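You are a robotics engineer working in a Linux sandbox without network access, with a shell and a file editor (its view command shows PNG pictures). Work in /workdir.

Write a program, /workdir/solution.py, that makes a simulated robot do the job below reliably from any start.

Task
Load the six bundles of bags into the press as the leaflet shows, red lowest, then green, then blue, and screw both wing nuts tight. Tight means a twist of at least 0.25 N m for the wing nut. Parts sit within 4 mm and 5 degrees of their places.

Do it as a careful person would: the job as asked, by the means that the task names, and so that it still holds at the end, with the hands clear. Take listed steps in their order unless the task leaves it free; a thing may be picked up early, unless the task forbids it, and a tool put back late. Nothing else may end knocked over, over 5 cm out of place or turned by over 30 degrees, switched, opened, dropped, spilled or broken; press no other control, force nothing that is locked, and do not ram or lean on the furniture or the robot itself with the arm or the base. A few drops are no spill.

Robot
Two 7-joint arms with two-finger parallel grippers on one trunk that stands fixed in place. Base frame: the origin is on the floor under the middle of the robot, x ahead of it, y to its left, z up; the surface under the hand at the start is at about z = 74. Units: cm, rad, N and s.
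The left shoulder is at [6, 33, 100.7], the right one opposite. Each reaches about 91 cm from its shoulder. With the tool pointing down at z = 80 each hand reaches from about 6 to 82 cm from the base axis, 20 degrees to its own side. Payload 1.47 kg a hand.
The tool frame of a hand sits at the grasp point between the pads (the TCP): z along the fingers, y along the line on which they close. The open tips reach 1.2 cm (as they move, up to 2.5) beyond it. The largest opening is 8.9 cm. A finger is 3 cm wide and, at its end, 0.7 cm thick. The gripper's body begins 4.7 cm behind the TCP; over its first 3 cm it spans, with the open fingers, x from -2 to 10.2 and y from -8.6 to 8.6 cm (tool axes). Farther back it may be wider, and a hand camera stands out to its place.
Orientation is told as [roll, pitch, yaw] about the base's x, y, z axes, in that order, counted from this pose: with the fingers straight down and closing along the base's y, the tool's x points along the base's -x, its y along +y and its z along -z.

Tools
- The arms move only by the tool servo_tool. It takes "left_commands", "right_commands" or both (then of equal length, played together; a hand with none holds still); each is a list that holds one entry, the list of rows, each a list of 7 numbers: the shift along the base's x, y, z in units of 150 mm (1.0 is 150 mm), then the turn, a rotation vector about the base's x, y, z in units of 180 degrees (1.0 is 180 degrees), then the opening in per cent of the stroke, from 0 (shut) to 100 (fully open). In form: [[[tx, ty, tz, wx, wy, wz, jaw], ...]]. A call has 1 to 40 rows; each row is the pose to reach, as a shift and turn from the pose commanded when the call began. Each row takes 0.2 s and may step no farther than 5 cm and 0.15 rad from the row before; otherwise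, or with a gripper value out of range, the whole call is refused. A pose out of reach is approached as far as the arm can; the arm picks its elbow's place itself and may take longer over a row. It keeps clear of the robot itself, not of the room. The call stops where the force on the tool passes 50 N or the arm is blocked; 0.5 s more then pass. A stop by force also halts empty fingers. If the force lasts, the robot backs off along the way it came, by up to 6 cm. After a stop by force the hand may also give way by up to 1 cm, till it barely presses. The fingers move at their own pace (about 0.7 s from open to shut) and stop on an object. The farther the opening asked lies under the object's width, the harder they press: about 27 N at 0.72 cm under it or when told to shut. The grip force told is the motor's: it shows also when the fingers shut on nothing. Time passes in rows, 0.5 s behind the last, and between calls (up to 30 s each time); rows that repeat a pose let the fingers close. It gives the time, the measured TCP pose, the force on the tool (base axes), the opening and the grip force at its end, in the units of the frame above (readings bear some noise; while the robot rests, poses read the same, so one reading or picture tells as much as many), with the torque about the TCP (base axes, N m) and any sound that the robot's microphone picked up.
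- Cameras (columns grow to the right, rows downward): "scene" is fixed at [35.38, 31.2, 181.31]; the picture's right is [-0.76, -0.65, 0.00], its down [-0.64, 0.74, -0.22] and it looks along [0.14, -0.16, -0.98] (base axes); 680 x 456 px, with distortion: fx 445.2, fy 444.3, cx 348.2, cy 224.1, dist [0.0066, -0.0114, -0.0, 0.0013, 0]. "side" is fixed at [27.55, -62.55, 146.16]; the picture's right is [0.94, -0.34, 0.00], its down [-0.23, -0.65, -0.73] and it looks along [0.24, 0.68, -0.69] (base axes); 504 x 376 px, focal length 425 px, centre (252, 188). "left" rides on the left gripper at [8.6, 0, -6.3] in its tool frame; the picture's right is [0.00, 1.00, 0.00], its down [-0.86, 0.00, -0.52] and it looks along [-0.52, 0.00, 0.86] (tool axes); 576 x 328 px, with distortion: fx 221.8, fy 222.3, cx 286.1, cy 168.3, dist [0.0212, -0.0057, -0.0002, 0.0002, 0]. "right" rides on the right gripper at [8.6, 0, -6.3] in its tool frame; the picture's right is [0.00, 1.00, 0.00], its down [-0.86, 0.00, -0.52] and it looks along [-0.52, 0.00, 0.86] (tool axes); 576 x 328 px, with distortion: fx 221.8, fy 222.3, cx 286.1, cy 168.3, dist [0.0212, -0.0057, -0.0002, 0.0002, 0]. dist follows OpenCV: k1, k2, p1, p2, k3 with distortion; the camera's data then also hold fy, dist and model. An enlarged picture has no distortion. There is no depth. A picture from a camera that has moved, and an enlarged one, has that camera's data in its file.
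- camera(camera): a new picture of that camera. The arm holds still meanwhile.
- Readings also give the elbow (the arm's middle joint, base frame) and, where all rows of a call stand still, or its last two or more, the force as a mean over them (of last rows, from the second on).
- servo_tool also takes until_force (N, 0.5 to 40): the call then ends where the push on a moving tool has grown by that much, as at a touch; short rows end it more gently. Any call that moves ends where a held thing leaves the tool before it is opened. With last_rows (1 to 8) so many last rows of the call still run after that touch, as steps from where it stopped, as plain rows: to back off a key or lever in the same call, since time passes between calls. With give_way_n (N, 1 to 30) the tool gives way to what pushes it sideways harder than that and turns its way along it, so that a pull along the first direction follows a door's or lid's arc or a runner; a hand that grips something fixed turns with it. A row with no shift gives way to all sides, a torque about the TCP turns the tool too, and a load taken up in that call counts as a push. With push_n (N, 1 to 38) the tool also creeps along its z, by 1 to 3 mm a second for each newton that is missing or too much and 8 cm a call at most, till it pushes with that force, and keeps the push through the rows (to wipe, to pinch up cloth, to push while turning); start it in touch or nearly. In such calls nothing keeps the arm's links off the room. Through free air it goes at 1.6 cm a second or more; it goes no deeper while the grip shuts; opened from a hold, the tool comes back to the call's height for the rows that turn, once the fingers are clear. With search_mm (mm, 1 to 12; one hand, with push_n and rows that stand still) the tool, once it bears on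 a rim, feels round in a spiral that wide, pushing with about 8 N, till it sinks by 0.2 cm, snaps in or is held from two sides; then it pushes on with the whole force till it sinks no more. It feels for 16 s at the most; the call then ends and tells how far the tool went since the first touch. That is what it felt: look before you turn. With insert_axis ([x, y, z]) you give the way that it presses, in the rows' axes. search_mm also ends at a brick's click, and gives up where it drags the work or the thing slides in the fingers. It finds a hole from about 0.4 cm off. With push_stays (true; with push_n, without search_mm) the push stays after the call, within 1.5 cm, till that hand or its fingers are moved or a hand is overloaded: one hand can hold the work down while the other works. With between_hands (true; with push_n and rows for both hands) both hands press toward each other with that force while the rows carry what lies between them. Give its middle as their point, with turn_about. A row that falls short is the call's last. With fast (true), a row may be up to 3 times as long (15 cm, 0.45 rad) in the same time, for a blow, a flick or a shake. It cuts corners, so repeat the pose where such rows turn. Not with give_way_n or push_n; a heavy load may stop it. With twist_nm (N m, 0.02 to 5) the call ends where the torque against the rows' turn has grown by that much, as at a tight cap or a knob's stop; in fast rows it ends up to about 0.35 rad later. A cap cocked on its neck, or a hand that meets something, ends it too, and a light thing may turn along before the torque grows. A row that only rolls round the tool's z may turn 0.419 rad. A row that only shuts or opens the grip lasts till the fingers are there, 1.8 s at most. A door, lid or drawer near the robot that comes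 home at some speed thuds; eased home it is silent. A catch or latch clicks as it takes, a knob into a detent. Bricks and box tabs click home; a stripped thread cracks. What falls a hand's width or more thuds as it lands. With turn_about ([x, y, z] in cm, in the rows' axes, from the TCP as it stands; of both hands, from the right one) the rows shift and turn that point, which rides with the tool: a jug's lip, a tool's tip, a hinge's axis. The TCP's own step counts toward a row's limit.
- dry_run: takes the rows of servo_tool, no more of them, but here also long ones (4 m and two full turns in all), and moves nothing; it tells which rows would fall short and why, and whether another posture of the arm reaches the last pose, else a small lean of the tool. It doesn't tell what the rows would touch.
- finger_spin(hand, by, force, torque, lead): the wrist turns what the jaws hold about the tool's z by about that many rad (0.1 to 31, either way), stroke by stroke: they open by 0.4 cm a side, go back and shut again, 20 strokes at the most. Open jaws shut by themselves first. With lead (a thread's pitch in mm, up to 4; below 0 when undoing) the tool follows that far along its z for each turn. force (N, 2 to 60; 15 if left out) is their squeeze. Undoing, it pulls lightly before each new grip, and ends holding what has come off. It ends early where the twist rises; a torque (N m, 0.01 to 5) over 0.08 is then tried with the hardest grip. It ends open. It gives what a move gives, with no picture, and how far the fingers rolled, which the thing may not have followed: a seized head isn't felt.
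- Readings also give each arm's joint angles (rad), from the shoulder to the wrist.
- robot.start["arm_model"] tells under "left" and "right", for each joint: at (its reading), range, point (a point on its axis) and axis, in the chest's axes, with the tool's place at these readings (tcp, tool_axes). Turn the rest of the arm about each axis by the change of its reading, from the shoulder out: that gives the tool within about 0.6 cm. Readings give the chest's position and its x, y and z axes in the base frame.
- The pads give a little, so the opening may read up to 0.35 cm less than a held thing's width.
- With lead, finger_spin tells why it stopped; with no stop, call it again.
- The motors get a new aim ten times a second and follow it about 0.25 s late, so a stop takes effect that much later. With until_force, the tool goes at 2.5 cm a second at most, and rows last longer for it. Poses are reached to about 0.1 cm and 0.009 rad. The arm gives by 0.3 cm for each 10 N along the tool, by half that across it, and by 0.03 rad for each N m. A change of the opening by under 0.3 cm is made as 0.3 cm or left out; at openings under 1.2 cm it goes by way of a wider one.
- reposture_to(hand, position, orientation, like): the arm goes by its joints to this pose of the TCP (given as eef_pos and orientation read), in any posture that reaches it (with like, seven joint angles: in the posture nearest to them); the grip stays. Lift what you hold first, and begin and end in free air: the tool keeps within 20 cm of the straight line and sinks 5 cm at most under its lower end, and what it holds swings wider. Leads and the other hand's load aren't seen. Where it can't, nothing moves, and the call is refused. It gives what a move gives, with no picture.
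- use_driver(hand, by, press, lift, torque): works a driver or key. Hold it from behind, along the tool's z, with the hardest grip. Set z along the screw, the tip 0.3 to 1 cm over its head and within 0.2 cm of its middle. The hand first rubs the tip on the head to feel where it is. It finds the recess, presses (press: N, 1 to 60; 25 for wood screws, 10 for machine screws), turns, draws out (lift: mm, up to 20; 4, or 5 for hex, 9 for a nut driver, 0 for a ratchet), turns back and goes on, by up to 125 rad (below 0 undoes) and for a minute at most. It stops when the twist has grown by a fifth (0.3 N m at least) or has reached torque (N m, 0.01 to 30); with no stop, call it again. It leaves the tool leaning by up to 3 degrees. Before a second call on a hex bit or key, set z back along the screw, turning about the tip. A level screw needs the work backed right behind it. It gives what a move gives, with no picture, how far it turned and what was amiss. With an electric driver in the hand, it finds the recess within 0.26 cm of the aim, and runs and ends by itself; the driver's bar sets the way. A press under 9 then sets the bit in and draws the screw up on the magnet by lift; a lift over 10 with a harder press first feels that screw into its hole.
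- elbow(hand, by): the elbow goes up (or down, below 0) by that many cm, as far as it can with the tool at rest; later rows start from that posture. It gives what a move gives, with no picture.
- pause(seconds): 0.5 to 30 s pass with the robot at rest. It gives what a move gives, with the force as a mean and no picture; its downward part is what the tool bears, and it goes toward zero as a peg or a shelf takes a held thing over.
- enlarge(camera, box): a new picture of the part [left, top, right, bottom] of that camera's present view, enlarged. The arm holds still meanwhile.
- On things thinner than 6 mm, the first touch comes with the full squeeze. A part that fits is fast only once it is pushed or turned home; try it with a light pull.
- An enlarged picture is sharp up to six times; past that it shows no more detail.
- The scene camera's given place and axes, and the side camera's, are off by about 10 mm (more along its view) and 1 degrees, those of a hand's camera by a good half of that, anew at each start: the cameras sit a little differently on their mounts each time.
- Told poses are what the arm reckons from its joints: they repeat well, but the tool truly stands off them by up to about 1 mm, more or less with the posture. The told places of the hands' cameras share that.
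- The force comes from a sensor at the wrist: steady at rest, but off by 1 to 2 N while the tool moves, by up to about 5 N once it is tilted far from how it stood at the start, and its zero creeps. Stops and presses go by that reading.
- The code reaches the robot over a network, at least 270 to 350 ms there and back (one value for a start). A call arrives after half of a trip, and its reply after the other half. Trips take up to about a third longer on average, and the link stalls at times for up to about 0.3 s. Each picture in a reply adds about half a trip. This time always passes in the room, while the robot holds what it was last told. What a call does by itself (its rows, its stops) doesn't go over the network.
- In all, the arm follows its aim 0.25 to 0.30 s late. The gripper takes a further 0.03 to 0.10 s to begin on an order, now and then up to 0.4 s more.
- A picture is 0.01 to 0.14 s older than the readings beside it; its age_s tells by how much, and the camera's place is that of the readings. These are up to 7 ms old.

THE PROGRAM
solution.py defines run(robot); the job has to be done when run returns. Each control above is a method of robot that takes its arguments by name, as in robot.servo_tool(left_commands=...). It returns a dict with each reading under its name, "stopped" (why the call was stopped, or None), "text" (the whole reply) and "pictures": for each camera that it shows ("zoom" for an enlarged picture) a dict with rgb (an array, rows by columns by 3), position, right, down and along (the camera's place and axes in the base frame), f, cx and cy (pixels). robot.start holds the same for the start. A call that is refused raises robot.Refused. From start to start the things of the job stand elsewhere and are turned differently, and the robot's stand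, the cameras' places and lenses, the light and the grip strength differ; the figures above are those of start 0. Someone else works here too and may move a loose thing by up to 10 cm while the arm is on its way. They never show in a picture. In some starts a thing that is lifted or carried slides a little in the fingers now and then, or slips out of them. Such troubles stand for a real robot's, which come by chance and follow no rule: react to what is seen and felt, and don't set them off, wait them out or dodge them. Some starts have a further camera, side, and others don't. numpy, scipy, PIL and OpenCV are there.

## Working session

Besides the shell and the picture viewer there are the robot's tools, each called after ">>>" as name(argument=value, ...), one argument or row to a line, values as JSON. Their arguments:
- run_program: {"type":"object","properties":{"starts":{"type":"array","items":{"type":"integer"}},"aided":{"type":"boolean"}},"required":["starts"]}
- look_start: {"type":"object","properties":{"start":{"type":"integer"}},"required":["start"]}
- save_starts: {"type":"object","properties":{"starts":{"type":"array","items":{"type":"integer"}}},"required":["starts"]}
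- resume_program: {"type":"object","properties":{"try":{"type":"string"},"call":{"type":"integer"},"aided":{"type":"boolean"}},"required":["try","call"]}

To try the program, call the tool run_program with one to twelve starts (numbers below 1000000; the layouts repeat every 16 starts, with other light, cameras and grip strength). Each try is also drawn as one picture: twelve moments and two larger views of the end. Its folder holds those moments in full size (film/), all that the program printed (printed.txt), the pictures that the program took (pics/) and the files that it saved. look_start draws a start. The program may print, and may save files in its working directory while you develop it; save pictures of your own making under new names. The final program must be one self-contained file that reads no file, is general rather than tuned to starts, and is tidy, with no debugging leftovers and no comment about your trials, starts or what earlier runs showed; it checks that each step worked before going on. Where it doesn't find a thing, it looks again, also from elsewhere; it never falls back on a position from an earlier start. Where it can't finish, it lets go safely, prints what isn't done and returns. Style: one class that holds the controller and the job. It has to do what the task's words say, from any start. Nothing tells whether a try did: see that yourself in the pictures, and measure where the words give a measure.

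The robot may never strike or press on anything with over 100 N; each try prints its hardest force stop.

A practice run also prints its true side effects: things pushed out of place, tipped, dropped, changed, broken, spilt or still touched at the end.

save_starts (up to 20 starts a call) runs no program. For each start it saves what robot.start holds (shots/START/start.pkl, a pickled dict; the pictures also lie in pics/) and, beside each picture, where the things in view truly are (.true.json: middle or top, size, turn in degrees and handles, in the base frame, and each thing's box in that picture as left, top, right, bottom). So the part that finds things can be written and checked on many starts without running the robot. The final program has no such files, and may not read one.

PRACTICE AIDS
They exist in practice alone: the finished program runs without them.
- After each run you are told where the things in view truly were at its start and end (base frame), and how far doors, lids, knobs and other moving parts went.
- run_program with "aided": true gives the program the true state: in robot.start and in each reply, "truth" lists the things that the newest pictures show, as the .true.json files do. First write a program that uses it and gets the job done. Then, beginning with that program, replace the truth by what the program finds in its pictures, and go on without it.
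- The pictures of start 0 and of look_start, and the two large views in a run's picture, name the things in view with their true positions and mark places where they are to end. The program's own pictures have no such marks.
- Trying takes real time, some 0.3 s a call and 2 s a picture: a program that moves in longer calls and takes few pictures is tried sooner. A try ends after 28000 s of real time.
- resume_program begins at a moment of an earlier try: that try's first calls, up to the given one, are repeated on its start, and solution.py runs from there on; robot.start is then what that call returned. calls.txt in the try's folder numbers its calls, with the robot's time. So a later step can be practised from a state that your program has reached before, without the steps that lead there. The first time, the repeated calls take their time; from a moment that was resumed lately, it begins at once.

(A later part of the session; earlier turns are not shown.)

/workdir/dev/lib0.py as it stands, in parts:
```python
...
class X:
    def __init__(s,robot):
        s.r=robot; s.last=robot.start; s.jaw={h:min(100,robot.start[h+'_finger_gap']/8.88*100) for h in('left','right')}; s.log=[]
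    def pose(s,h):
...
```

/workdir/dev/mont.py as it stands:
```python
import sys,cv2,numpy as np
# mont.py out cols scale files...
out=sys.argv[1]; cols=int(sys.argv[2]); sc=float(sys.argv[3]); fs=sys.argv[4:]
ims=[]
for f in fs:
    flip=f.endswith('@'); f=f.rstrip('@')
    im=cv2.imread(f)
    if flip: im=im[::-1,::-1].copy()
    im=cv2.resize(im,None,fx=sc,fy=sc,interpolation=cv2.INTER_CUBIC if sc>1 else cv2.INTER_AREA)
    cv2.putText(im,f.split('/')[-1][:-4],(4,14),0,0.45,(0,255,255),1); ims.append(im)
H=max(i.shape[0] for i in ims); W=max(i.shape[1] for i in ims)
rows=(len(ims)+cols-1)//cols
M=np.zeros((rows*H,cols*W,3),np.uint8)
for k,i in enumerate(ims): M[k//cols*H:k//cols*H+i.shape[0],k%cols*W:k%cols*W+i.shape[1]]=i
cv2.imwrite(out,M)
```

```bash
cd /workdir; ls runs; cat runs/004_start0/printed.txt | cut -c1-220
```

```text
002_start0
003_start0
004_start0
 t 4.9 [24.97, -45.07, 105.05] [0.002, 0.005, -2.094] F [0.0, -0.2, -0.1] T [0.01, 0.0, 0.0] gap 8.88 0.0 q [-0.005, -0.972, -0.333, 2.487, -0.269, 1.595, -1.253] None
 t 9.0 [48.04, 4.93, 97.98] [0.003, 0.593, 1.279] F [-0.3, 0.2, -0.2] T [-0.03, -0.03, 0.02] gap 8.88 0.1 q [0.482, 0.077, -0.133, 2.004, 0.677, 1.129, -1.831] None
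 t 10.1 [47.94, 5.05, 98.01] [-0.002, 0.604, 1.276] F [-0.2, 0.3, -0.3] T [-0.05, -0.01, 0.0] gap 8.88 0.1 q [0.478, 0.072, -0.133, 2.014, 0.689, 1.127, -1.847] None
 t 12.2 [47.93, 5.04, 98.0] [-0.002, 0.604, 1.276] F [-0.3, 0.4, -0.4] T [-0.08, -0.02, 0.02] gap 8.88 0.1 q [0.478, 0.072, -0.133, 2.014, 0.689, 1.127, -1.847] None
 t 15.1 [47.93, 5.04, 98.0] [-0.002, 0.604, 1.276] F [-0.3, 0.4, -0.1] T [-0.05, -0.02, 0.01] gap 5.48 0.1 q [0.478, 0.072, -0.133, 2.014, 0.689, 1.127, -1.847] None
 t 18.1 [47.93, 5.04, 98.0] [-0.002, 0.604, 1.276] F [-0.3, 0.3, -0.3] T [-0.06, -0.02, 0.01] gap 1.99 0.1 q [0.478, 0.072, -0.133, 2.014, 0.689, 1.127, -1.847] None
 t 22.3 [48.01, 5.02, 97.98] [0.604, -0.003, 2.845] F [-0.3, 0.3, -0.2] T [-0.04, -0.03, 0.02] gap 1.99 0.1 q [0.496, 0.079, -0.152, 2.005, 0.688, 1.136, -0.276] None
 t 24.8 [48.02, 5.02, 97.98] [0.602, -0.002, 2.843] F [-0.3, 0.2, -0.4] T [-0.03, -0.02, 0.02] gap 5.48 0.1 q [0.496, 0.079, -0.152, 2.005, 0.688, 1.136, -0.278] None
 t 29.0 [48.05, 5.02, 98.05] [-0.002, -0.597, -1.861] F [-0.4, 0.4, -0.1] T [-0.05, -0.05, 0.03] gap 5.48 0.0 q [0.517, 0.073, -0.169, 2.007, 0.684, 1.129, 1.306] None
 t 31.5 [48.01, 4.99, 98.03] [0.0, -0.597, -1.864] F [-0.1, 0.4, -0.2] T [-0.05, -0.02, 0.01] gap 8.88 0.0 q [0.517, 0.073, -0.169, 2.007, 0.684, 1.129, 1.302] None
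 t 34.7 [48.01, 4.99, 98.03] [0.0, -0.597, -1.864] F [-0.3, 0.3, -0.2] T [-0.05, -0.03, 0.02] gap 5.48 0.0 q [0.517, 0.073, -0.169, 2.007, 0.684, 1.129, 1.302] None
 t 37.5 [48.01, 4.99, 98.03] [0.0, -0.597, -1.864] F [-0.3, 0.4, -0.5] T [-0.08, -0.03, 0.02] gap 1.99 0.1 q [0.517, 0.073, -0.169, 2.007, 0.684, 1.129, 1.302] None
 t 41.4 [26.99, 12.0, 82.03] [0.0, -0.004, 3.137] F [-0.2, 0.4, 0.2] T [-0.04, -0.02, 0.0] gap 1.99 0.1 q [0.73, -0.311, 0.061, 2.834, 0.037, 0.62, 0.752] None
touch 8.88 t 50.0 [27.01, 12.03, 75.23] [0.002, 0.0, -3.135] F [-0.1, 0.1, 0.8] T [0.02, -0.01, 0.0] gap 8.88 0.3 q [0.707, -0.035, 0.079, 2.866, 0.01, 0.309, 0.784] stopped in row 25 (left hand): the force on the tool c
 t 51.3 [27.01, 12.03, 75.24] [0.002, 0.0, -3.135] F [0.0, 0.3, 0.7] T [-0.01, -0.01, 0.0] gap 8.88 0.0 q [0.707, -0.035, 0.079, 2.866, 0.012, 0.309, 0.782] None
touch 7 t 58.5 [26.97, 11.93, 75.89] [0.002, 0.0, 3.14] F [0.0, -0.1, 0.3] T [0.0, -0.03, 0.0] gap 6.95 0.1 q [0.707, -0.063, 0.086, 2.866, 0.017, 0.339, 0.773] stopped in row 19 (left hand): the force on the tool change
 t 59.8 [26.96, 11.93, 75.89] [0.002, 0.0, 3.14] F [0.2, 0.3, 0.3] T [-0.05, 0.01, 0.0] gap 6.95 0.1 q [0.707, -0.063, 0.086, 2.866, 0.019, 0.339, 0.773] None
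touch 6 t 66.3 [27.04, 11.98, 76.13] [-0.005, 0.005, 3.14] F [-0.3, 0.4, 0.5] T [-0.04, -0.03, 0.0] gap 6.01 0.0 q [0.696, -0.075, 0.094, 2.866, -0.002, 0.351, 0.791] stopped in row 16 (left hand): the force on the tool 
 t 67.6 [27.04, 11.99, 76.13] [-0.005, 0.005, 3.14] F [-0.2, 0.2, 0.0] T [-0.03, -0.03, 0.01] gap 6.01 0.0 q [0.696, -0.075, 0.094, 2.866, -0.002, 0.351, 0.791] None
touch 5 t 73.9 [26.96, 12.02, 76.29] [0.0, 0.0, 3.14] F [-0.2, 0.1, 0.5] T [-0.02, -0.01, 0.01] gap 5.0 0.0 q [0.698, -0.084, 0.093, 2.868, 0.024, 0.358, 0.766] stopped in row 15 (left hand): the force on the tool change
 t 75.2 [26.96, 12.01, 76.29] [0.0, 0.0, 3.14] F [-0.1, 0.1, 0.1] T [-0.02, -0.02, 0.01] gap 5.0 0.0 q [0.698, -0.084, 0.093, 2.868, 0.024, 0.358, 0.766] None
touch 4 t 81.2 [27.05, 12.02, 76.42] [0.0, -0.002, 3.14] F [-0.1, 0.2, 0.4] T [-0.02, -0.01, 0.0] gap 3.99 0.1 q [0.695, -0.087, 0.096, 2.864, 0.026, 0.365, 0.764] stopped in row 13 (left hand): the force on the tool cha
 t 82.6 [27.05, 12.02, 76.43] [0.0, 0.0, 3.14] F [-0.2, 0.2, 0.2] T [-0.02, -0.02, 0.01] gap 3.99 0.1 q [0.695, -0.087, 0.096, 2.864, 0.026, 0.365, 0.763] None
touch 3 t 88.2 [26.92, 12.02, 76.51] [0.0, -0.002, 3.14] F [-0.3, 0.3, 0.2] T [-0.04, -0.03, 0.0] gap 3.0 0.1 q [0.695, -0.094, 0.099, 2.868, 0.028, 0.368, 0.764] stopped in row 11 (left hand): the force on the tool chan
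 t 89.6 [26.93, 12.01, 76.52] [0.0, 0.0, 3.14] F [-0.3, 0.2, 0.3] T [-0.03, -0.03, 0.0] gap 3.0 0.0 q [0.695, -0.094, 0.099, 2.868, 0.028, 0.368, 0.764] None
touch 2 t 95.2 [27.07, 11.98, 76.54] [0.0, 0.0, -3.135] F [-0.4, 0.2, 0.3] T [-0.02, -0.06, 0.01] gap 1.99 0.0 q [0.689, -0.091, 0.101, 2.862, 0.028, 0.37, 0.771] stopped in row 12 (left hand): the force on the tool chan
 t 96.6 [27.07, 11.97, 76.55] [0.0, 0.0, -3.135] F [-0.4, 0.2, 0.3] T [-0.03, -0.06, 0.01] gap 1.99 0.1 q [0.689, -0.091, 0.101, 2.862, 0.028, 0.37, 0.771] None
touch 1 t 102.2 [26.99, 12.09, 76.52] [0.0, 0.0, 3.139] F [-0.4, 0.4, 0.4] T [-0.05, -0.05, 0.0] gap 0.97 0.1 q [0.688, -0.094, 0.103, 2.868, 0.03, 0.368, 0.761] stopped in row 11 (left hand): the force on the tool chang
 t 103.5 [26.99, 12.08, 76.52] [0.0, 0.0, 3.139] F [-0.4, 0.2, 0.0] T [-0.04, -0.05, 0.01] gap 0.97 0.1 q [0.688, -0.094, 0.103, 2.868, 0.03, 0.368, 0.761] None
touch 0 t 109.4 [27.0, 11.92, 76.47] [0.0, 0.0, 3.139] F [-0.2, 0.3, 0.2] T [-0.03, -0.02, 0.0] gap 0.0 22.1 q [0.686, -0.087, 0.106, 2.864, 0.028, 0.367, 0.764] stopped in row 13 (left hand): the force on the tool chang
 t 110.8 [26.99, 11.93, 76.47] [0.0, 0.0, 3.139] F [-0.3, 0.4, 0.2] T [-0.05, -0.04, 0.0] gap 0.0 21.8 q [0.688, -0.089, 0.106, 2.864, 0.03, 0.367, 0.764] None
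 t 115.5 [55.07, 10.98, 100.07] [-0.002, 0.537, -3.142] F [-0.3, 0.4, 0.2] T [-0.05, -0.01, -0.01] gap 8.88 0.1 q [0.426, -0.08, 0.052, 2.215, -0.449, 0.567, 0.806] None
 t 119.0 [47.91, 11.06, 96.97] [0.002, 0.876, 3.138] F [-0.1, 0.7, 0.3] T [-0.03, 0.03, -0.04] gap 8.88 0.1 q [0.239, -0.297, 0.278, 2.566, -1.361, 0.328, 1.749] None
 t 123.1 [62.97, 10.89, 99.03] [0.0, -0.003, -3.14] F [-0.2, 0.0, 0.4] T [-0.01, -0.04, 0.0] gap 8.88 0.0 q [0.335, 0.492, 0.049, 1.309, -0.021, 1.342, 0.384] None
 t 128.6 [63.05, 14.09, 100.99] [-0.003, 0.541, 1.573] F [-0.1, 0.4, 0.1] T [-0.03, 0.0, 0.02] gap 8.88 0.1 q [-0.08, 0.356, 0.264, 1.571, 0.483, 1.173, -1.583] None
 t 132.1 [63.07, 20.0, 99.97] [0.006, 0.003, 1.571] F [-0.1, 0.7, 0.4] T [-0.08, -0.03, 0.01] gap 8.88 0.0 q [0.101, 0.391, 0.154, 1.438, -0.056, 1.321, -1.312] None
 t 136.9 [54.96, 10.92, 99.99] [-0.003, -0.002, 0.262] F [-0.3, 0.1, 0.2] T [0.0, -0.03, 0.0] gap 8.88 0.0 q [0.084, 0.218, 0.379, 1.693, -0.084, 1.244, -2.398] None
 t 142.6 [50.0, 20.01, 100.02] [0.002, 0.263, 2.269] F [-0.3, 0.1, 0.1] T [0.0, -0.01, 0.01] gap 8.88 0.1 q [-0.049, -0.215, 0.253, 2.229, 0.272, 0.93, -0.812] None
 t 148.4 [57.94, 4.02, 100.03] [-0.007, 0.262, -1.922] F [0.0, 0.6, 0.3] T [-0.1, 0.02, 0.0] gap 8.88 0.0 q [0.295, 0.524, 0.452, 1.286, -0.464, 1.491, 1.99] None
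```

```bash
cd /workdir/runs/004_start0; ls | tr '\n' ' '; python3 ../../dev/mont.py /tmp/a.png 3 1 g0_8.88.png g0_5.5.png g0_2.0.png g180_5.5.png g90_5.5.png w90.png;  python3 ../../dev/mont.py /tmp/b.png 3 1 f8.88.png f5.png f2.png c0.png z0.png r0_0.png c1.png z1.png r1_0.png
```

```text
c0.png c1.png c2.png c3.png c4.png c5.png c6.png c7.png calls.txt f0.png f1.png f2.png f3.png f4.png f5.png f6.png f7.png f8.88.png film film.png g0_2.0.png g0_5.5.png g0_8.88.png g180_2.0.png g180_5.5.png g180_8.88.png g90_5.5.png log.pkl pics printed.txt r0_0.png r0_1.png r1_0.png r1_1.png r2_0.png r2_1.png r3_0.png r3_1.png r4_0.png r4_1.png r5_0.png r5_1.png r6_0.png r6_1.png r7_0.png r7_1.png solution.py w0.png w180.png w90.png z0.png z1.png z2.png z3.png z4.png z5.png z6.png z7.png 
```

View /tmp/a.png

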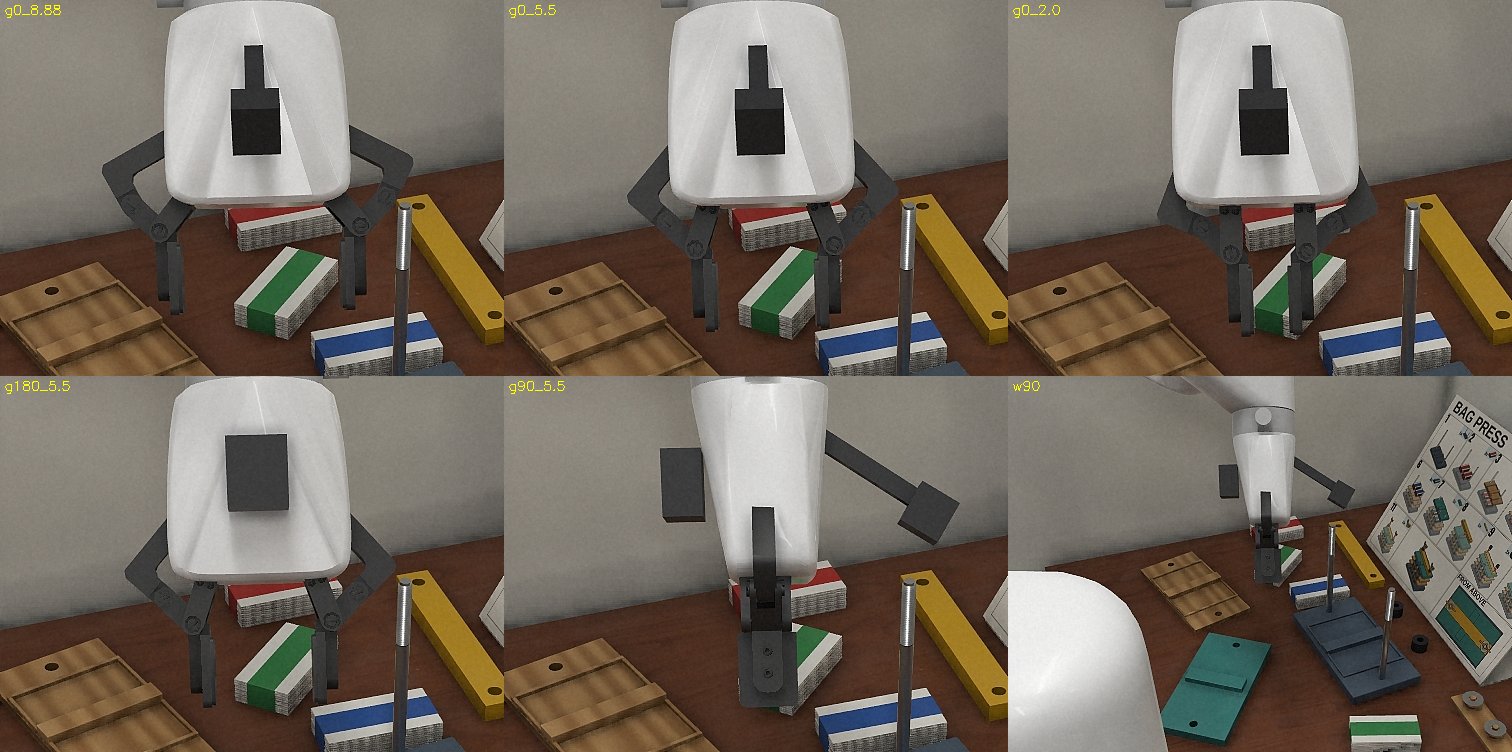

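View /tmp/b.png

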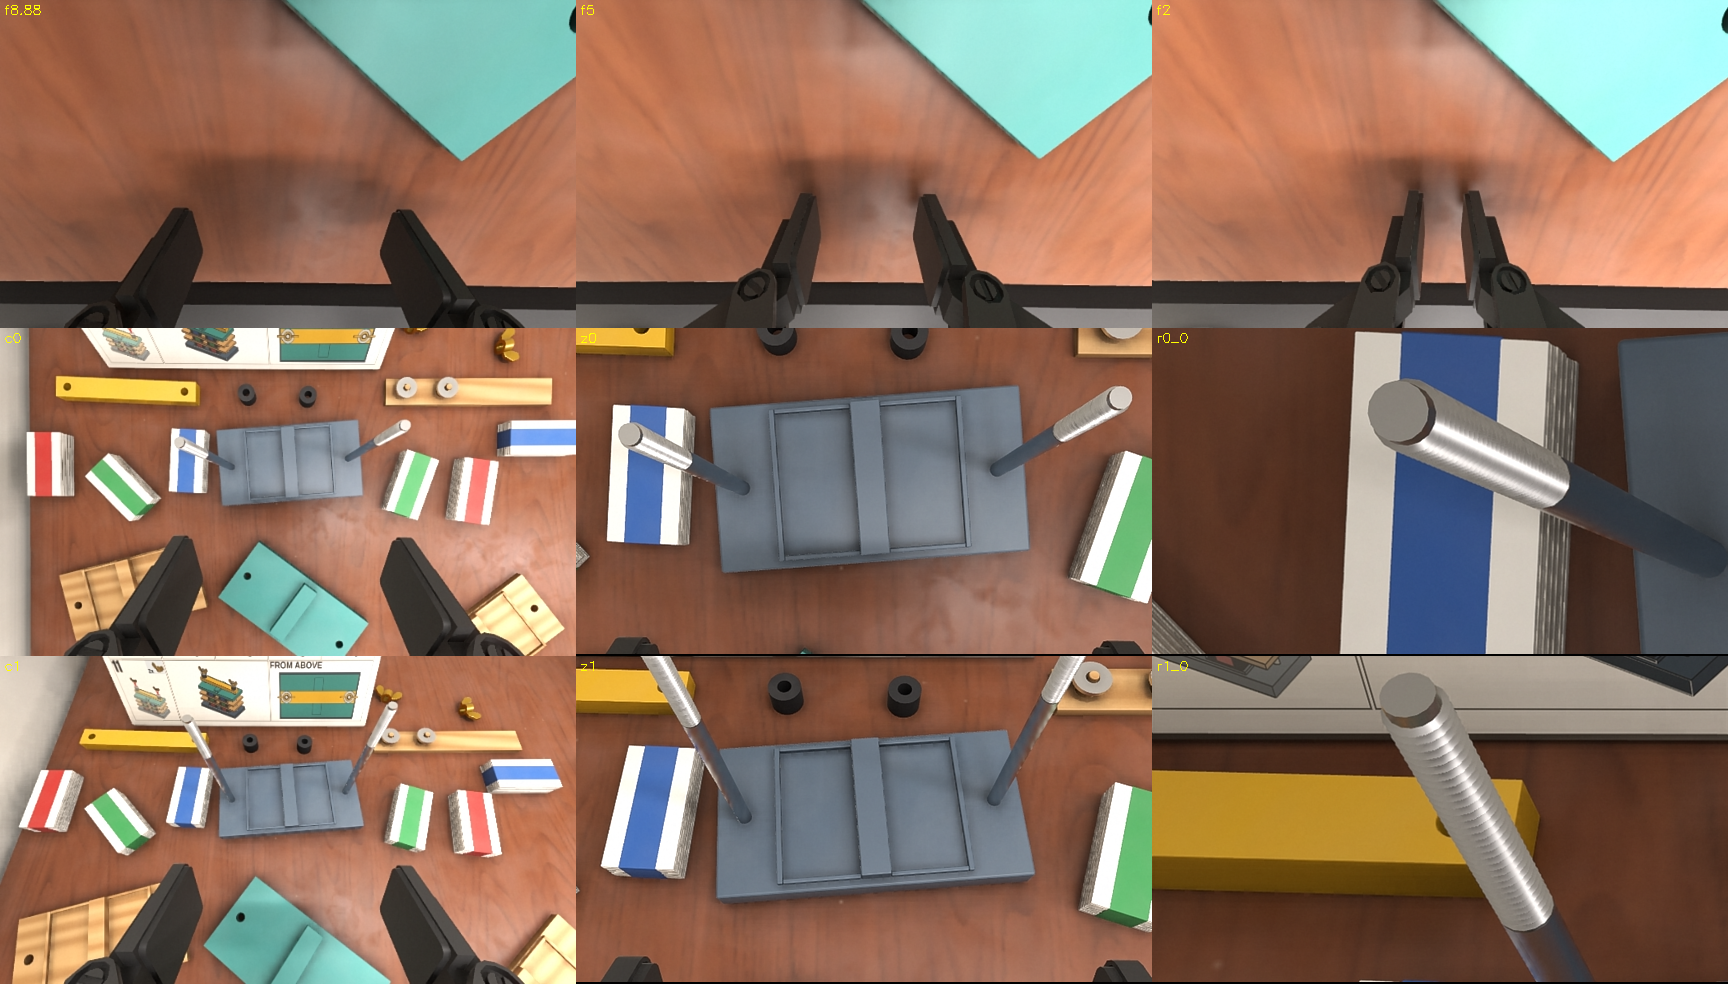

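```bash
cd /workdir
python3 - <<'EOF'
import pickle,numpy as np
from scipy.spatial.transform import Rotation as Rot
np.set_printoptions(precision=4,suppress=True,linewidth=150)
L=pickle.load(open('runs/004_start0/log.pkl','rb'))
R0=np.diag([-1.,1,-1])
for n,p,r in L:
    if n[0] in 'c' or n in('z0','r0_0','g0_2.0'):
        R=Rot.from_euler('xyz',r['left_orientation']).as_matrix()@R0
        C=np.c_[p['right'],p['down'],p['along']]
        print(n,R.T@(p['position']-np.array(r['left_eef_pos'])),(R.T@C).T.ravel(),{k:v for k,v in p.items() if k not in('rgb','position','right','down','along')} if n in('c0','z0','r0_0','g0_2.0') else '',p['rgb'].shape)
print(L[-1][1]['position'],L[-1][1]['right'])
for i in range(0,16,3):
    s=pickle.load(open(f'shots/{i}/start.pkl','rb'))
    for h in('left','right'):
        p=s['pictures'][h]; print(i,h,R0@(p['position']-np.array(s[h+'_eef_pos'])),p['along'],p['f'],p['cx'],p['cy'],p.get('dist'),p['rgb'].shape)
EOF
```

```text
g0_2.0 [85.4571 -0.1362  0.4552] [ 0.0393 -0.9988  0.0291  0.1527  0.0348  0.9877 -0.9875 -0.0344  0.1538] {'f': 1487.1, 'cx': 318.5, 'cy': 536.2, 'age_s': 0.035} (376, 504, 3)
c0 [ 8.7183 -0.0642 -6.238 ] [-0.      1.     -0.0002 -0.8559 -0.0001 -0.5171 -0.5171  0.0001  0.8559] {'f': 221.8, 'cx': 286.1, 'cy': 168.3, 'fy': 222.3, 'dist': array([ 0.0212, -0.0057, -0.0002,  0.0002,  0.    ]), 'model': 'radial', 'age_s': 0.051} (328, 576, 3)
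z0 [ 8.7148 -0.0643 -6.2517] [-0.0002  1.     -0.0001 -0.856  -0.0002 -0.5171 -0.5171  0.0001  0.856 ] {'f': 485.4, 'cx': 286.1, 'cy': 224.4, 'age_s': 0.037} (326, 576, 3)
r0_0 [ 8.7148 -0.0643 -6.2517] [-0.0001  1.     -0.0002 -0.856  -0.0002 -0.5171 -0.5171  0.0001  0.856 ] {'f': 1322.1, 'cx': 880.8, 'cy': 404.7, 'age_s': 0.05} (326, 576, 3)
c1 [ 8.7676 -0.0008 -6.1617] [-0.0003  1.      0.0002 -0.854  -0.0002 -0.5204 -0.5204 -0.0004  0.854 ]  (328, 576, 3)
c2 [ 8.8014 -0.116  -6.2764] [ 0.0009  1.      0.0006 -0.8557  0.001  -0.5174 -0.5174 -0.0001  0.8557]  (328, 576, 3)
c3 [ 8.6029 -0.15   -6.357 ] [ 0.0008  1.     -0.0006 -0.8562  0.0004 -0.5167 -0.5167  0.0009  0.8562]  (328, 576, 3)
c4 [ 8.629  -0.0404 -6.3145] [-0.0014  1.      0.0013 -0.8549 -0.0006 -0.5188 -0.5188 -0.0017  0.855 ]  (328, 576, 3)
c5 [ 8.4882  0.0554 -6.3372] [-0.0023  1.     -0.0002 -0.857  -0.0021 -0.5154 -0.5154 -0.001   0.8569]  (328, 576, 3)
c6 [ 8.6986 -0.1585 -6.3471] [-0.0006  0.9999  0.0003 -0.8559 -0.0003 -0.5172 -0.5172 -0.0006  0.8559]  (328, 576, 3)
c7 [ 8.6908  0.1268 -6.2637] [-0.0022  1.      0.0008 -0.8558 -0.0015 -0.5173 -0.5173 -0.0019  0.8558]  (328, 576, 3)
[ 60.43  10.34 108.34] [ 0.9386 -0.3449 -0.0079]
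0 left [ 8.44  0.06 -6.32] [ 0.5166 -0.0005 -0.8562] 221.8 286.1 168.3 [ 0.0212 -0.0057 -0.0002  0.0002  0.    ] (328, 576, 3)
0 right [ 8.73 -0.07 -6.36] [ 0.5162 -0.0014 -0.8565] 221.8 286.1 168.3 [ 0.0212 -0.0057 -0.0002  0.0002  0.    ] (328, 576, 3)
3 left [ 8.68 -0.07 -6.31] [ 0.5166 -0.0005 -0.8563] 221.8 286.1 168.3 [ 0.0212 -0.0057 -0.0002  0.0002  0.    ] (328, 576, 3)
3 right [ 8.58  0.1  -6.33] [ 0.5169 -0.0002 -0.856 ] 221.8 286.1 168.3 [ 0.0212 -0.0057 -0.0002  0.0002  0.    ] (328, 576, 3)
6 left [ 8.7  -0.07 -6.32] [ 0.5167  0.0003 -0.8562] 221.8 286.1 168.3 [ 0.0212 -0.0057 -0.0002  0.0002  0.    ] (328, 576, 3)
6 right [ 8.6   0.11 -6.34] [ 0.5173  0.0006 -0.8559] 221.8 286.1 168.3 [ 0.0212 -0.0057 -0.0002  0.0002  0.    ] (328, 576, 3)
9 left [ 8.54 -0.08 -6.33] [ 0.5179 -0.0011 -0.8554] 221.8 286.1 168.3 [ 0.0212 -0.0057 -0.0002  0.0002  0.    ] (328, 576, 3)
9 right [ 8.72  0.04 -6.34] [ 0.5187 -0.0003 -0.8549] 221.8 286.1 168.3 [ 0.0212 -0.0057 -0.0002  0.0002  0.    ] (328, 576, 3)
12 left [ 8.56 -0.08 -6.31] [ 0.5176 -0.0006 -0.8556] 221.8 286.1 168.3 [ 0.0212 -0.0057 -0.0002  0.0002  0.    ] (328, 576, 3)
12 right [ 8.73  0.06 -6.35] [ 0.5165 -0.0019 -0.8563] 221.8 286.1 168.3 [ 0.0212 -0.0057 -0.0002  0.0002  0.    ] (328, 576, 3)
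15 left [ 8.51 -0.06 -6.31] [ 0.5184 -0.0006 -0.8551] 221.8 286.1 168.3 [ 0.0212 -0.0057 -0.0002  0.0002  0.    ] (328, 576, 3)
15 right [ 8.74  0.02 -6.34] [ 0.5182 -0.0009 -0.8553] 221.8 286.1 168.3 [ 0.0212 -0.0057 -0.0002  0.0002  0.    ] (328, 576, 3)
```

```bash
cd /workdir; python3 - <<'EOF'
import pickle,numpy as np
from scipy.spatial.transform import Rotation as Rot
np.set_printoptions(precision=4,suppress=True,linewidth=170)
L=pickle.load(open('runs/004_start0/log.pkl','rb'))
S=pickle.load(open('shots/0/start.pkl','rb')); M=S['arm_model']['left']
R0=np.diag([-1.,1,-1])
def fk(q):
    p=np.array(M['tcp']); R=np.array(M['tool_axes']).T
    for i in range(6,-1,-1):
        a=np.array(M['axis'][i]); a/=np.linalg.norm(a)
        Q=Rot.from_rotvec(a*(q[i]-M['at'][i])).as_matrix(); p=Q@(p-M['point'][i])+M['point'][i]; R=Q@R
    return p+[0,0,100.7],R
for n,p,r in L:
    if n[0] in 'fc':
        R=Rot.from_euler('xyz',r['left_orientation']).as_matrix()@R0
        pf,Rf=fk(r['left_joint angles'])
        print(n,r['left_eef_pos'],r['left_orientation'],p['position'],R.T@(p['position']-np.array(r['left_eef_pos'])),'fk',pf-r['left_eef_pos'],Rf.T@(p['position']-pf),r['chest position'])
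EOF
```

```text
f8.88 [27.03, 12.02, 77.5] [0.002, 0.0, -3.135] [35.78 12.14 83.82] [ 8.7506 -0.0497 -6.3201] fk [-0.0499 -0.0022 -0.0216] [ 8.8021 -0.0629 -6.3395] [-0.0, -0.02, 100.72]
f7 [26.93, 11.98, 77.49] [0.002, 0.0, 3.14] [35.68 12.02 83.82] [ 8.7499 -0.0413 -6.3301] fk [-0.0011 -0.0112 -0.0137] [ 8.7531 -0.0552 -6.3408] [-0.0, -0.02, 100.72]
f6 [27.02, 12.05, 77.51] [0.002, 0.0, 3.14] [35.8  12.09 83.81] [ 8.7799 -0.0414 -6.3001] fk [-0.0593  0.021  -0.0495] [ 8.8333 -0.0331 -6.3577] [-0.0, -0.02, 100.72]
f5 [26.96, 12.04, 77.46] [0.0, 0.0, 3.14] [35.75 12.08 83.77] [ 8.7899 -0.054  -6.31  ] fk [-0.0315  0.0009 -0.0017] [ 8.8142 -0.0627 -6.3218] [-0.0, -0.02, 100.72]
f4 [26.96, 12.02, 77.52] [0.0, 0.0, 3.14] [35.75 12.06 83.83] [ 8.7899 -0.054  -6.31  ] fk [ 0.0424 -0.0499  0.0384] [ 8.7472 -0.0867 -6.272 ] [-0.0, -0.02, 100.72]
f3 [26.91, 12.03, 77.47] [0.0, 0.0, 3.14] [35.69 12.09 83.79] [ 8.7799 -0.074  -6.32  ] fk [-0.0336  0.0449 -0.0112] [ 8.8064 -0.0312 -6.3412] [-0.0, -0.02, 100.72]
f2 [27.05, 12.01, 77.49] [0.0, 0.0, -3.135] [35.81 12.1  83.77] [ 8.7604 -0.0322 -6.28  ] fk [ 0.0075 -0.0388 -0.0096] [ 8.7501 -0.0617 -6.2941] [-0.0, -0.02, 100.72]
f1 [26.96, 12.09, 77.44] [0.0, 0.0, 3.139] [35.75 12.12 83.78] [ 8.7899 -0.0528 -6.34  ] fk [ 0.0351 -0.0497  0.0307] [ 8.7543 -0.0771 -6.3103] [-0.0, -0.02, 100.72]
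f0 [26.97, 11.93, 77.43] [0.0, 0.0, 3.139] [35.72 11.97 83.77] [ 8.7499 -0.0627 -6.34  ] fk [ 0.0479 -0.0658  0.0634] [ 8.7076 -0.1099 -6.2689] [-0.0, -0.02, 100.72]
c0 [55.07, 10.98, 100.07] [-0.002, 0.537, -3.142] [ 59.37  11.03 109.89] [ 8.7183 -0.0642 -6.238 ] fk [-0.003  -0.0472 -0.0307] [ 8.7395 -0.1113 -6.2587] [-0.0, -0.02, 100.72]
c1 [47.91, 11.06, 96.97] [0.002, 0.876, 3.138] [ 48.79  11.07 107.65] [ 8.7676 -0.0008 -6.1617] fk [-0.023  -0.0506  0.0479] [ 8.7484 -0.043  -6.1093] [-0.0, -0.01, 100.72]
c2 [62.97, 10.89, 99.03] [0.0, -0.003, -3.14] [ 71.79  11.02 105.28] [ 8.8014 -0.116  -6.2764] fk [ 0.0094 -0.071   0.0815] [ 8.8002 -0.1771 -6.1841] [-0.0, -0.03, 100.72]
c3 [63.05, 14.09, 100.99] [-0.003, 0.541, 1.573] [ 63.19   9.99 110.87] [ 8.6029 -0.15   -6.357 ] fk [-0.0739 -0.1039 -0.0397] [ 8.5412 -0.215  -6.4357] [-0.0, -0.02, 100.72]
c4 [63.07, 20.0, 99.97] [0.006, 0.003, 1.571] [ 63.15  11.39 106.31] [ 8.629  -0.0404 -6.3145] fk [0.0052 0.0546 0.0314] [ 8.6851 -0.0342 -6.2808] [-0.0, -0.02, 100.72]
c5 [54.96, 10.92, 99.99] [-0.003, -0.002, 0.262] [ 46.73   8.79 106.31] [ 8.4882  0.0554 -6.3372] fk [-0.0142  0.0501  0.0191] [ 8.4893  0.0084 -6.3155] [-0.0, -0.02, 100.72]
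c6 [50.0, 20.01, 100.02] [0.002, 0.263, 2.269] [ 54.47  14.95 108.41] [ 8.6986 -0.1585 -6.3471] fk [-0.0223  0.0004  0.0214] [ 8.7124 -0.1836 -6.3152] [-0.0, -0.02, 100.72]
c7 [57.94, 4.02, 100.03] [-0.007, 0.262, -1.922] [ 60.43  10.32 108.33] [ 8.6908  0.1268 -6.2637] fk [-0.0165 -0.0471 -0.0621] [ 8.751   0.1288 -6.3163] [-0.01, -0.02, 100.72]
```

```bash
cd /workdir; cat > dev/vis0.py <<'EOF'
import numpy as np, cv2, pickle
from types import SimpleNamespace as NS
from scipy.spatial.transform import Rotation as Rot
from scipy.optimize import least_squares
np.set_printoptions(precision=3,suppress=True,linewidth=170)
R0=np.diag([-1.,1,-1])
def frame(p=(0,0,0),R=None):
    T=np.eye(4); T[:3,3]=p
    if R is not None: T[:3,:3]=R
    return T
def turn(v): return Rot.from_rotvec(v).as_matrix()
def flat(x,y,z,yaw): return frame((x,y,z),turn([0,0,yaw]))
def inv(T): return frame(-T[:3,:3].T@T[:3,3],T[:3,:3].T)
def ap(T,P): return np.asarray(P)@T[:3,:3].T+T[:3,3]
def step6(x): return frame(x[:3],turn(x[3:6]))
def prism(poly,z0,z1,T=None,smooth=False,solid=True):
    a=np.array(poly,float); b=np.roll(a,-1,0); k=len(a)
    n=np.c_[(b-a)[:,1],-(b-a)[:,0],np.zeros(k)]; n/=np.linalg.norm(n,axis=1)[:,None]
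    up=np.tile([0,0,1.],(k,1)); at=lambda q,z:np.c_[q,np.full(k,z)]
    A=np.r_[at(a,z1),at(a,z0),at(a,z0)]; B=np.r_[at(b,z1),at(b,z0),at(a,z1)]
    n1=np.r_[up,-up,n]; n2=np.r_[n,n,np.roll(n,1,0)]; sharp=np.r_[np.ones(2*k,bool),np.full(k,not smooth)]
    N=np.r_[n,up[:1],-up[:1]]; Q=np.r_[at(a,z0),[[0,0,z1]],[[0,0,z0]]]
    if not solid: A,B,n1,n2,sharp=A[:2*k],B[:2*k],n1[:2*k],n1[:2*k],sharp[:2*k]
    if T is not None:
        R=T[:3,:3].T; A,B,Q,n1,n2,N=ap(T,A),ap(T,B),ap(T,Q),n1@R,n2@R,N@R
    return NS(A=A,B=B,n1=n1,n2=n2,sharp=sharp,N=N,d=(N*Q).sum(1),solid=solid)
def box(x,y,hx,hy,z0,z1,T=None): return prism([(x-hx,y-hy),(x+hx,y-hy),(x+hx,y+hy),(x-hx,y+hy)],z0,z1,T)
def cyl(x,y,r,z0,z1,T=None,solid=True,k=32):
    t=np.arange(k)*2*np.pi/k
    return prism(np.c_[x+r*np.cos(t),y+r*np.sin(t)],z0,z1,T,True,solid)
def model(ps,ds=0.3,counts=None):
    cat=lambda k:np.concatenate([getattr(p,k) for p in ps])
    A,B=cat('A'),cat('B'); L=np.linalg.norm(B-A,axis=1)
    c=np.maximum(1,np.round(L/ds).astype(int)) if counts is None else counts
    i=np.repeat(np.arange(len(A)),c); t=np.concatenate([(np.arange(m)+.5)/m for m in c])
    return NS(P=A[i]+(B-A)[i]*t[:,None],T=((B-A)/L[:,None])[i],n1=cat('n1')[i],n2=cat('n2')[i],sharp=cat('sharp')[i],solids=[p for p in ps if p.solid],counts=c)
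def hidden(solids,P,C,eps=0.015):
    h=np.zeros(len(P),bool); D=C-P
    for s in solids:
        num=s.d-eps-P@s.N.T; den=D@s.N.T
        den=np.where(np.abs(den)<1e-9,1e-9,den); t=num/den
        h|=np.maximum(np.where(den<0,t,0).max(1),0)<np.minimum(np.where(den>0,t,1).min(1),1)
    return h
def visible(m,C):
    D=C-m.P; a=(D*m.n1).sum(1)>0; b=(D*m.n2).sum(1)>0
    i=np.flatnonzero(np.where(m.sharp,a|b,a^b))
    return i[~hidden(m.solids,m.P[i],C)]
def mkview(pic,r=None,h=None):
    img=pic['rgb']; fy=pic.get('fy',pic['f'])
    if pic.get('dist') is not None:
        K=np.array([[pic['f'],0,pic['cx']],[0,fy,pic['cy']],[0,0,1]])
        mx,my=cv2.initUndistortRectifyMap(K,np.array(pic['dist'],float),None,K,img.shape[1::-1],cv2.CV_32FC1)
        img=cv2.remap(img,mx,my,cv2.INTER_CUBIC,borderMode=cv2.BORDER_REPLICATE)
    told=frame(pic['position'],Rot.from_matrix(np.c_[pic['right'],pic['down'],pic['along']]).as_matrix())
    v=NS(rgb=img,img=cv2.GaussianBlur(img.astype(np.float32),(0,0),0.8),f=np.array([pic['f'],fy]),c=np.array([pic['cx'],pic['cy']])-0.5,told=told,T=told)
    if h: v.tool=frame(r[h+'_eef_pos'],Rot.from_euler('xyz',r[h+'_orientation']).as_matrix()@R0); v.gap=r[h+'_finger_gap']
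    return v
def proj(v,P,T=None):
    Q=ap(inv(v.T if T is None else T),P); return Q[...,:2]/np.maximum(Q[...,2:],1e-3)*v.f+v.c
def ray(v,uv,z):
    d=v.T[:3,:3]@np.r_[(np.array(uv)-v.c)/v.f,1]; return v.T[:3,3]+d*(z-v.T[2,3])/d[2]
def measure(v,m,T,rng,thr=4):
    i=visible(m,ap(inv(T),v.T[:3,3])); uv=proj(v,ap(T,m.P[i])); t=proj(v,ap(T,m.P[i]+0.02*m.T[i]))-uv
    H,W=v.img.shape[:2]; ok=(uv[:,0]>3)&(uv[:,0]<W-4)&(uv[:,1]>3)&(uv[:,1]<H-4)
    i,uv,t=i[ok],uv[ok],t[ok]; t/=np.linalg.norm(t,axis=1)[:,None]+1e-12; n=np.c_[-t[:,1],t[:,0]]
    if len(i)==0: return i,uv,n,np.zeros(0)
    s=np.arange(-rng-1,rng+1.01,0.5); prof=0
    for a in(-1.5,0,1.5):
        q=(uv[:,None]+n[:,None]*s[:,None]+a*t[:,None]).astype(np.float32)
        prof=prof+cv2.remap(v.img,q[...,0],q[...,1],cv2.INTER_CUBIC,borderMode=cv2.BORDER_REPLICATE)/3
    g=np.linalg.norm(prof[:,2:]-prof[:,:-2],axis=2); s=s[1:-1]
    pk=(g[:,1:-1]>=g[:,2:])&(g[:,1:-1]>g[:,:-2])
    sc=np.sqrt(g[:,1:-1])*pk*np.exp(-0.5*(s[1:-1]/(0.7*rng))**2); j=sc.argmax(1)+1; r=np.arange(len(i))
    a,b,c=g[r,j-1],g[r,j],g[r,j+1]; off=s[j]+0.25*np.clip((a-c)/np.minimum(a-2*b+c,-1e-6),-1,1)
    w=np.where((sc.max(1)>0)&(b>thr),np.minimum(1,b/15),0)
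    return i,uv+n*off[:,None],n,w
def draw(v,items,sc=1):
    im=cv2.resize(v.rgb[:,:,::-1],None,fx=sc,fy=sc,interpolation=cv2.INTER_CUBIC).copy()
    for m,T in items:
        i=visible(m,ap(inv(T),v.T[:3,3]))
        for u in (proj(v,ap(T,m.P[i]))+.5)*sc:
            if 0<=u[0]<im.shape[1] and 0<=u[1]<im.shape[0]: im[int(u[1]),int(u[0])]=(255,0,255)
    return im
def grid(ims,cols):
    H=max(i.shape[0] for i in ims); W=max(i.shape[1] for i in ims)
    M=np.zeros(((len(ims)+cols-1)//cols*H,cols*W,3),np.uint8)
    for k,i in enumerate(ims): M[k//cols*H:k//cols*H+i.shape[0],k%cols*W:k%cols*W+i.shape[1]]=i
    return M
EOF
cat > dev/ba1.py <<'EOF'
from vis0 import *
import sys
L=pickle.load(open('../runs/004_start0/log.pkl','rb'))
V={n:mkview(p,r,'left') for n,p,r in L if n[0] in 'czr'}
# hand-picked corners of the bed's top for a first camera correction
def bed(g,counts=None):
    hx,hy,h,rw,rl,rh,fx,fy,fw,fh,rx,rr,top,tr,nr,nh,th=g
    ps=[box(0,0,hx,hy,0,h),box(0,0,rw,rl,h,rh)]
    for s in(-1,1):
        ps+=[box(s*(fx+fw/2),0,fw/2,fy+fw,h,fh),box(0,s*(fy+fw/2),fx,fw/2,h,fh),cyl(s*rx,0,rr,h,th),cyl(s*rx,0,tr,th,top-nh),cyl(s*rx,0,nr,top-nh,top)]
    return model(ps,0.25,counts)
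g0=np.array([10.75,5.75,1.6,1.0,5.1,2.6,6.3,4.95,0.3,1.9,8.7,0.48,18.2,0.5,0.4,0.25,13.5])
T=flat(63.4,10.9,74,np.radians(-85))
if __name__=='__main__':
    cv2.imwrite('/tmp/a.png',grid([draw(V[f'z{k}'],[(bed(g0),T)]) for k in range(8)],3))
EOF
cd dev; python3 ba1.py
```

```text
(no output)
```

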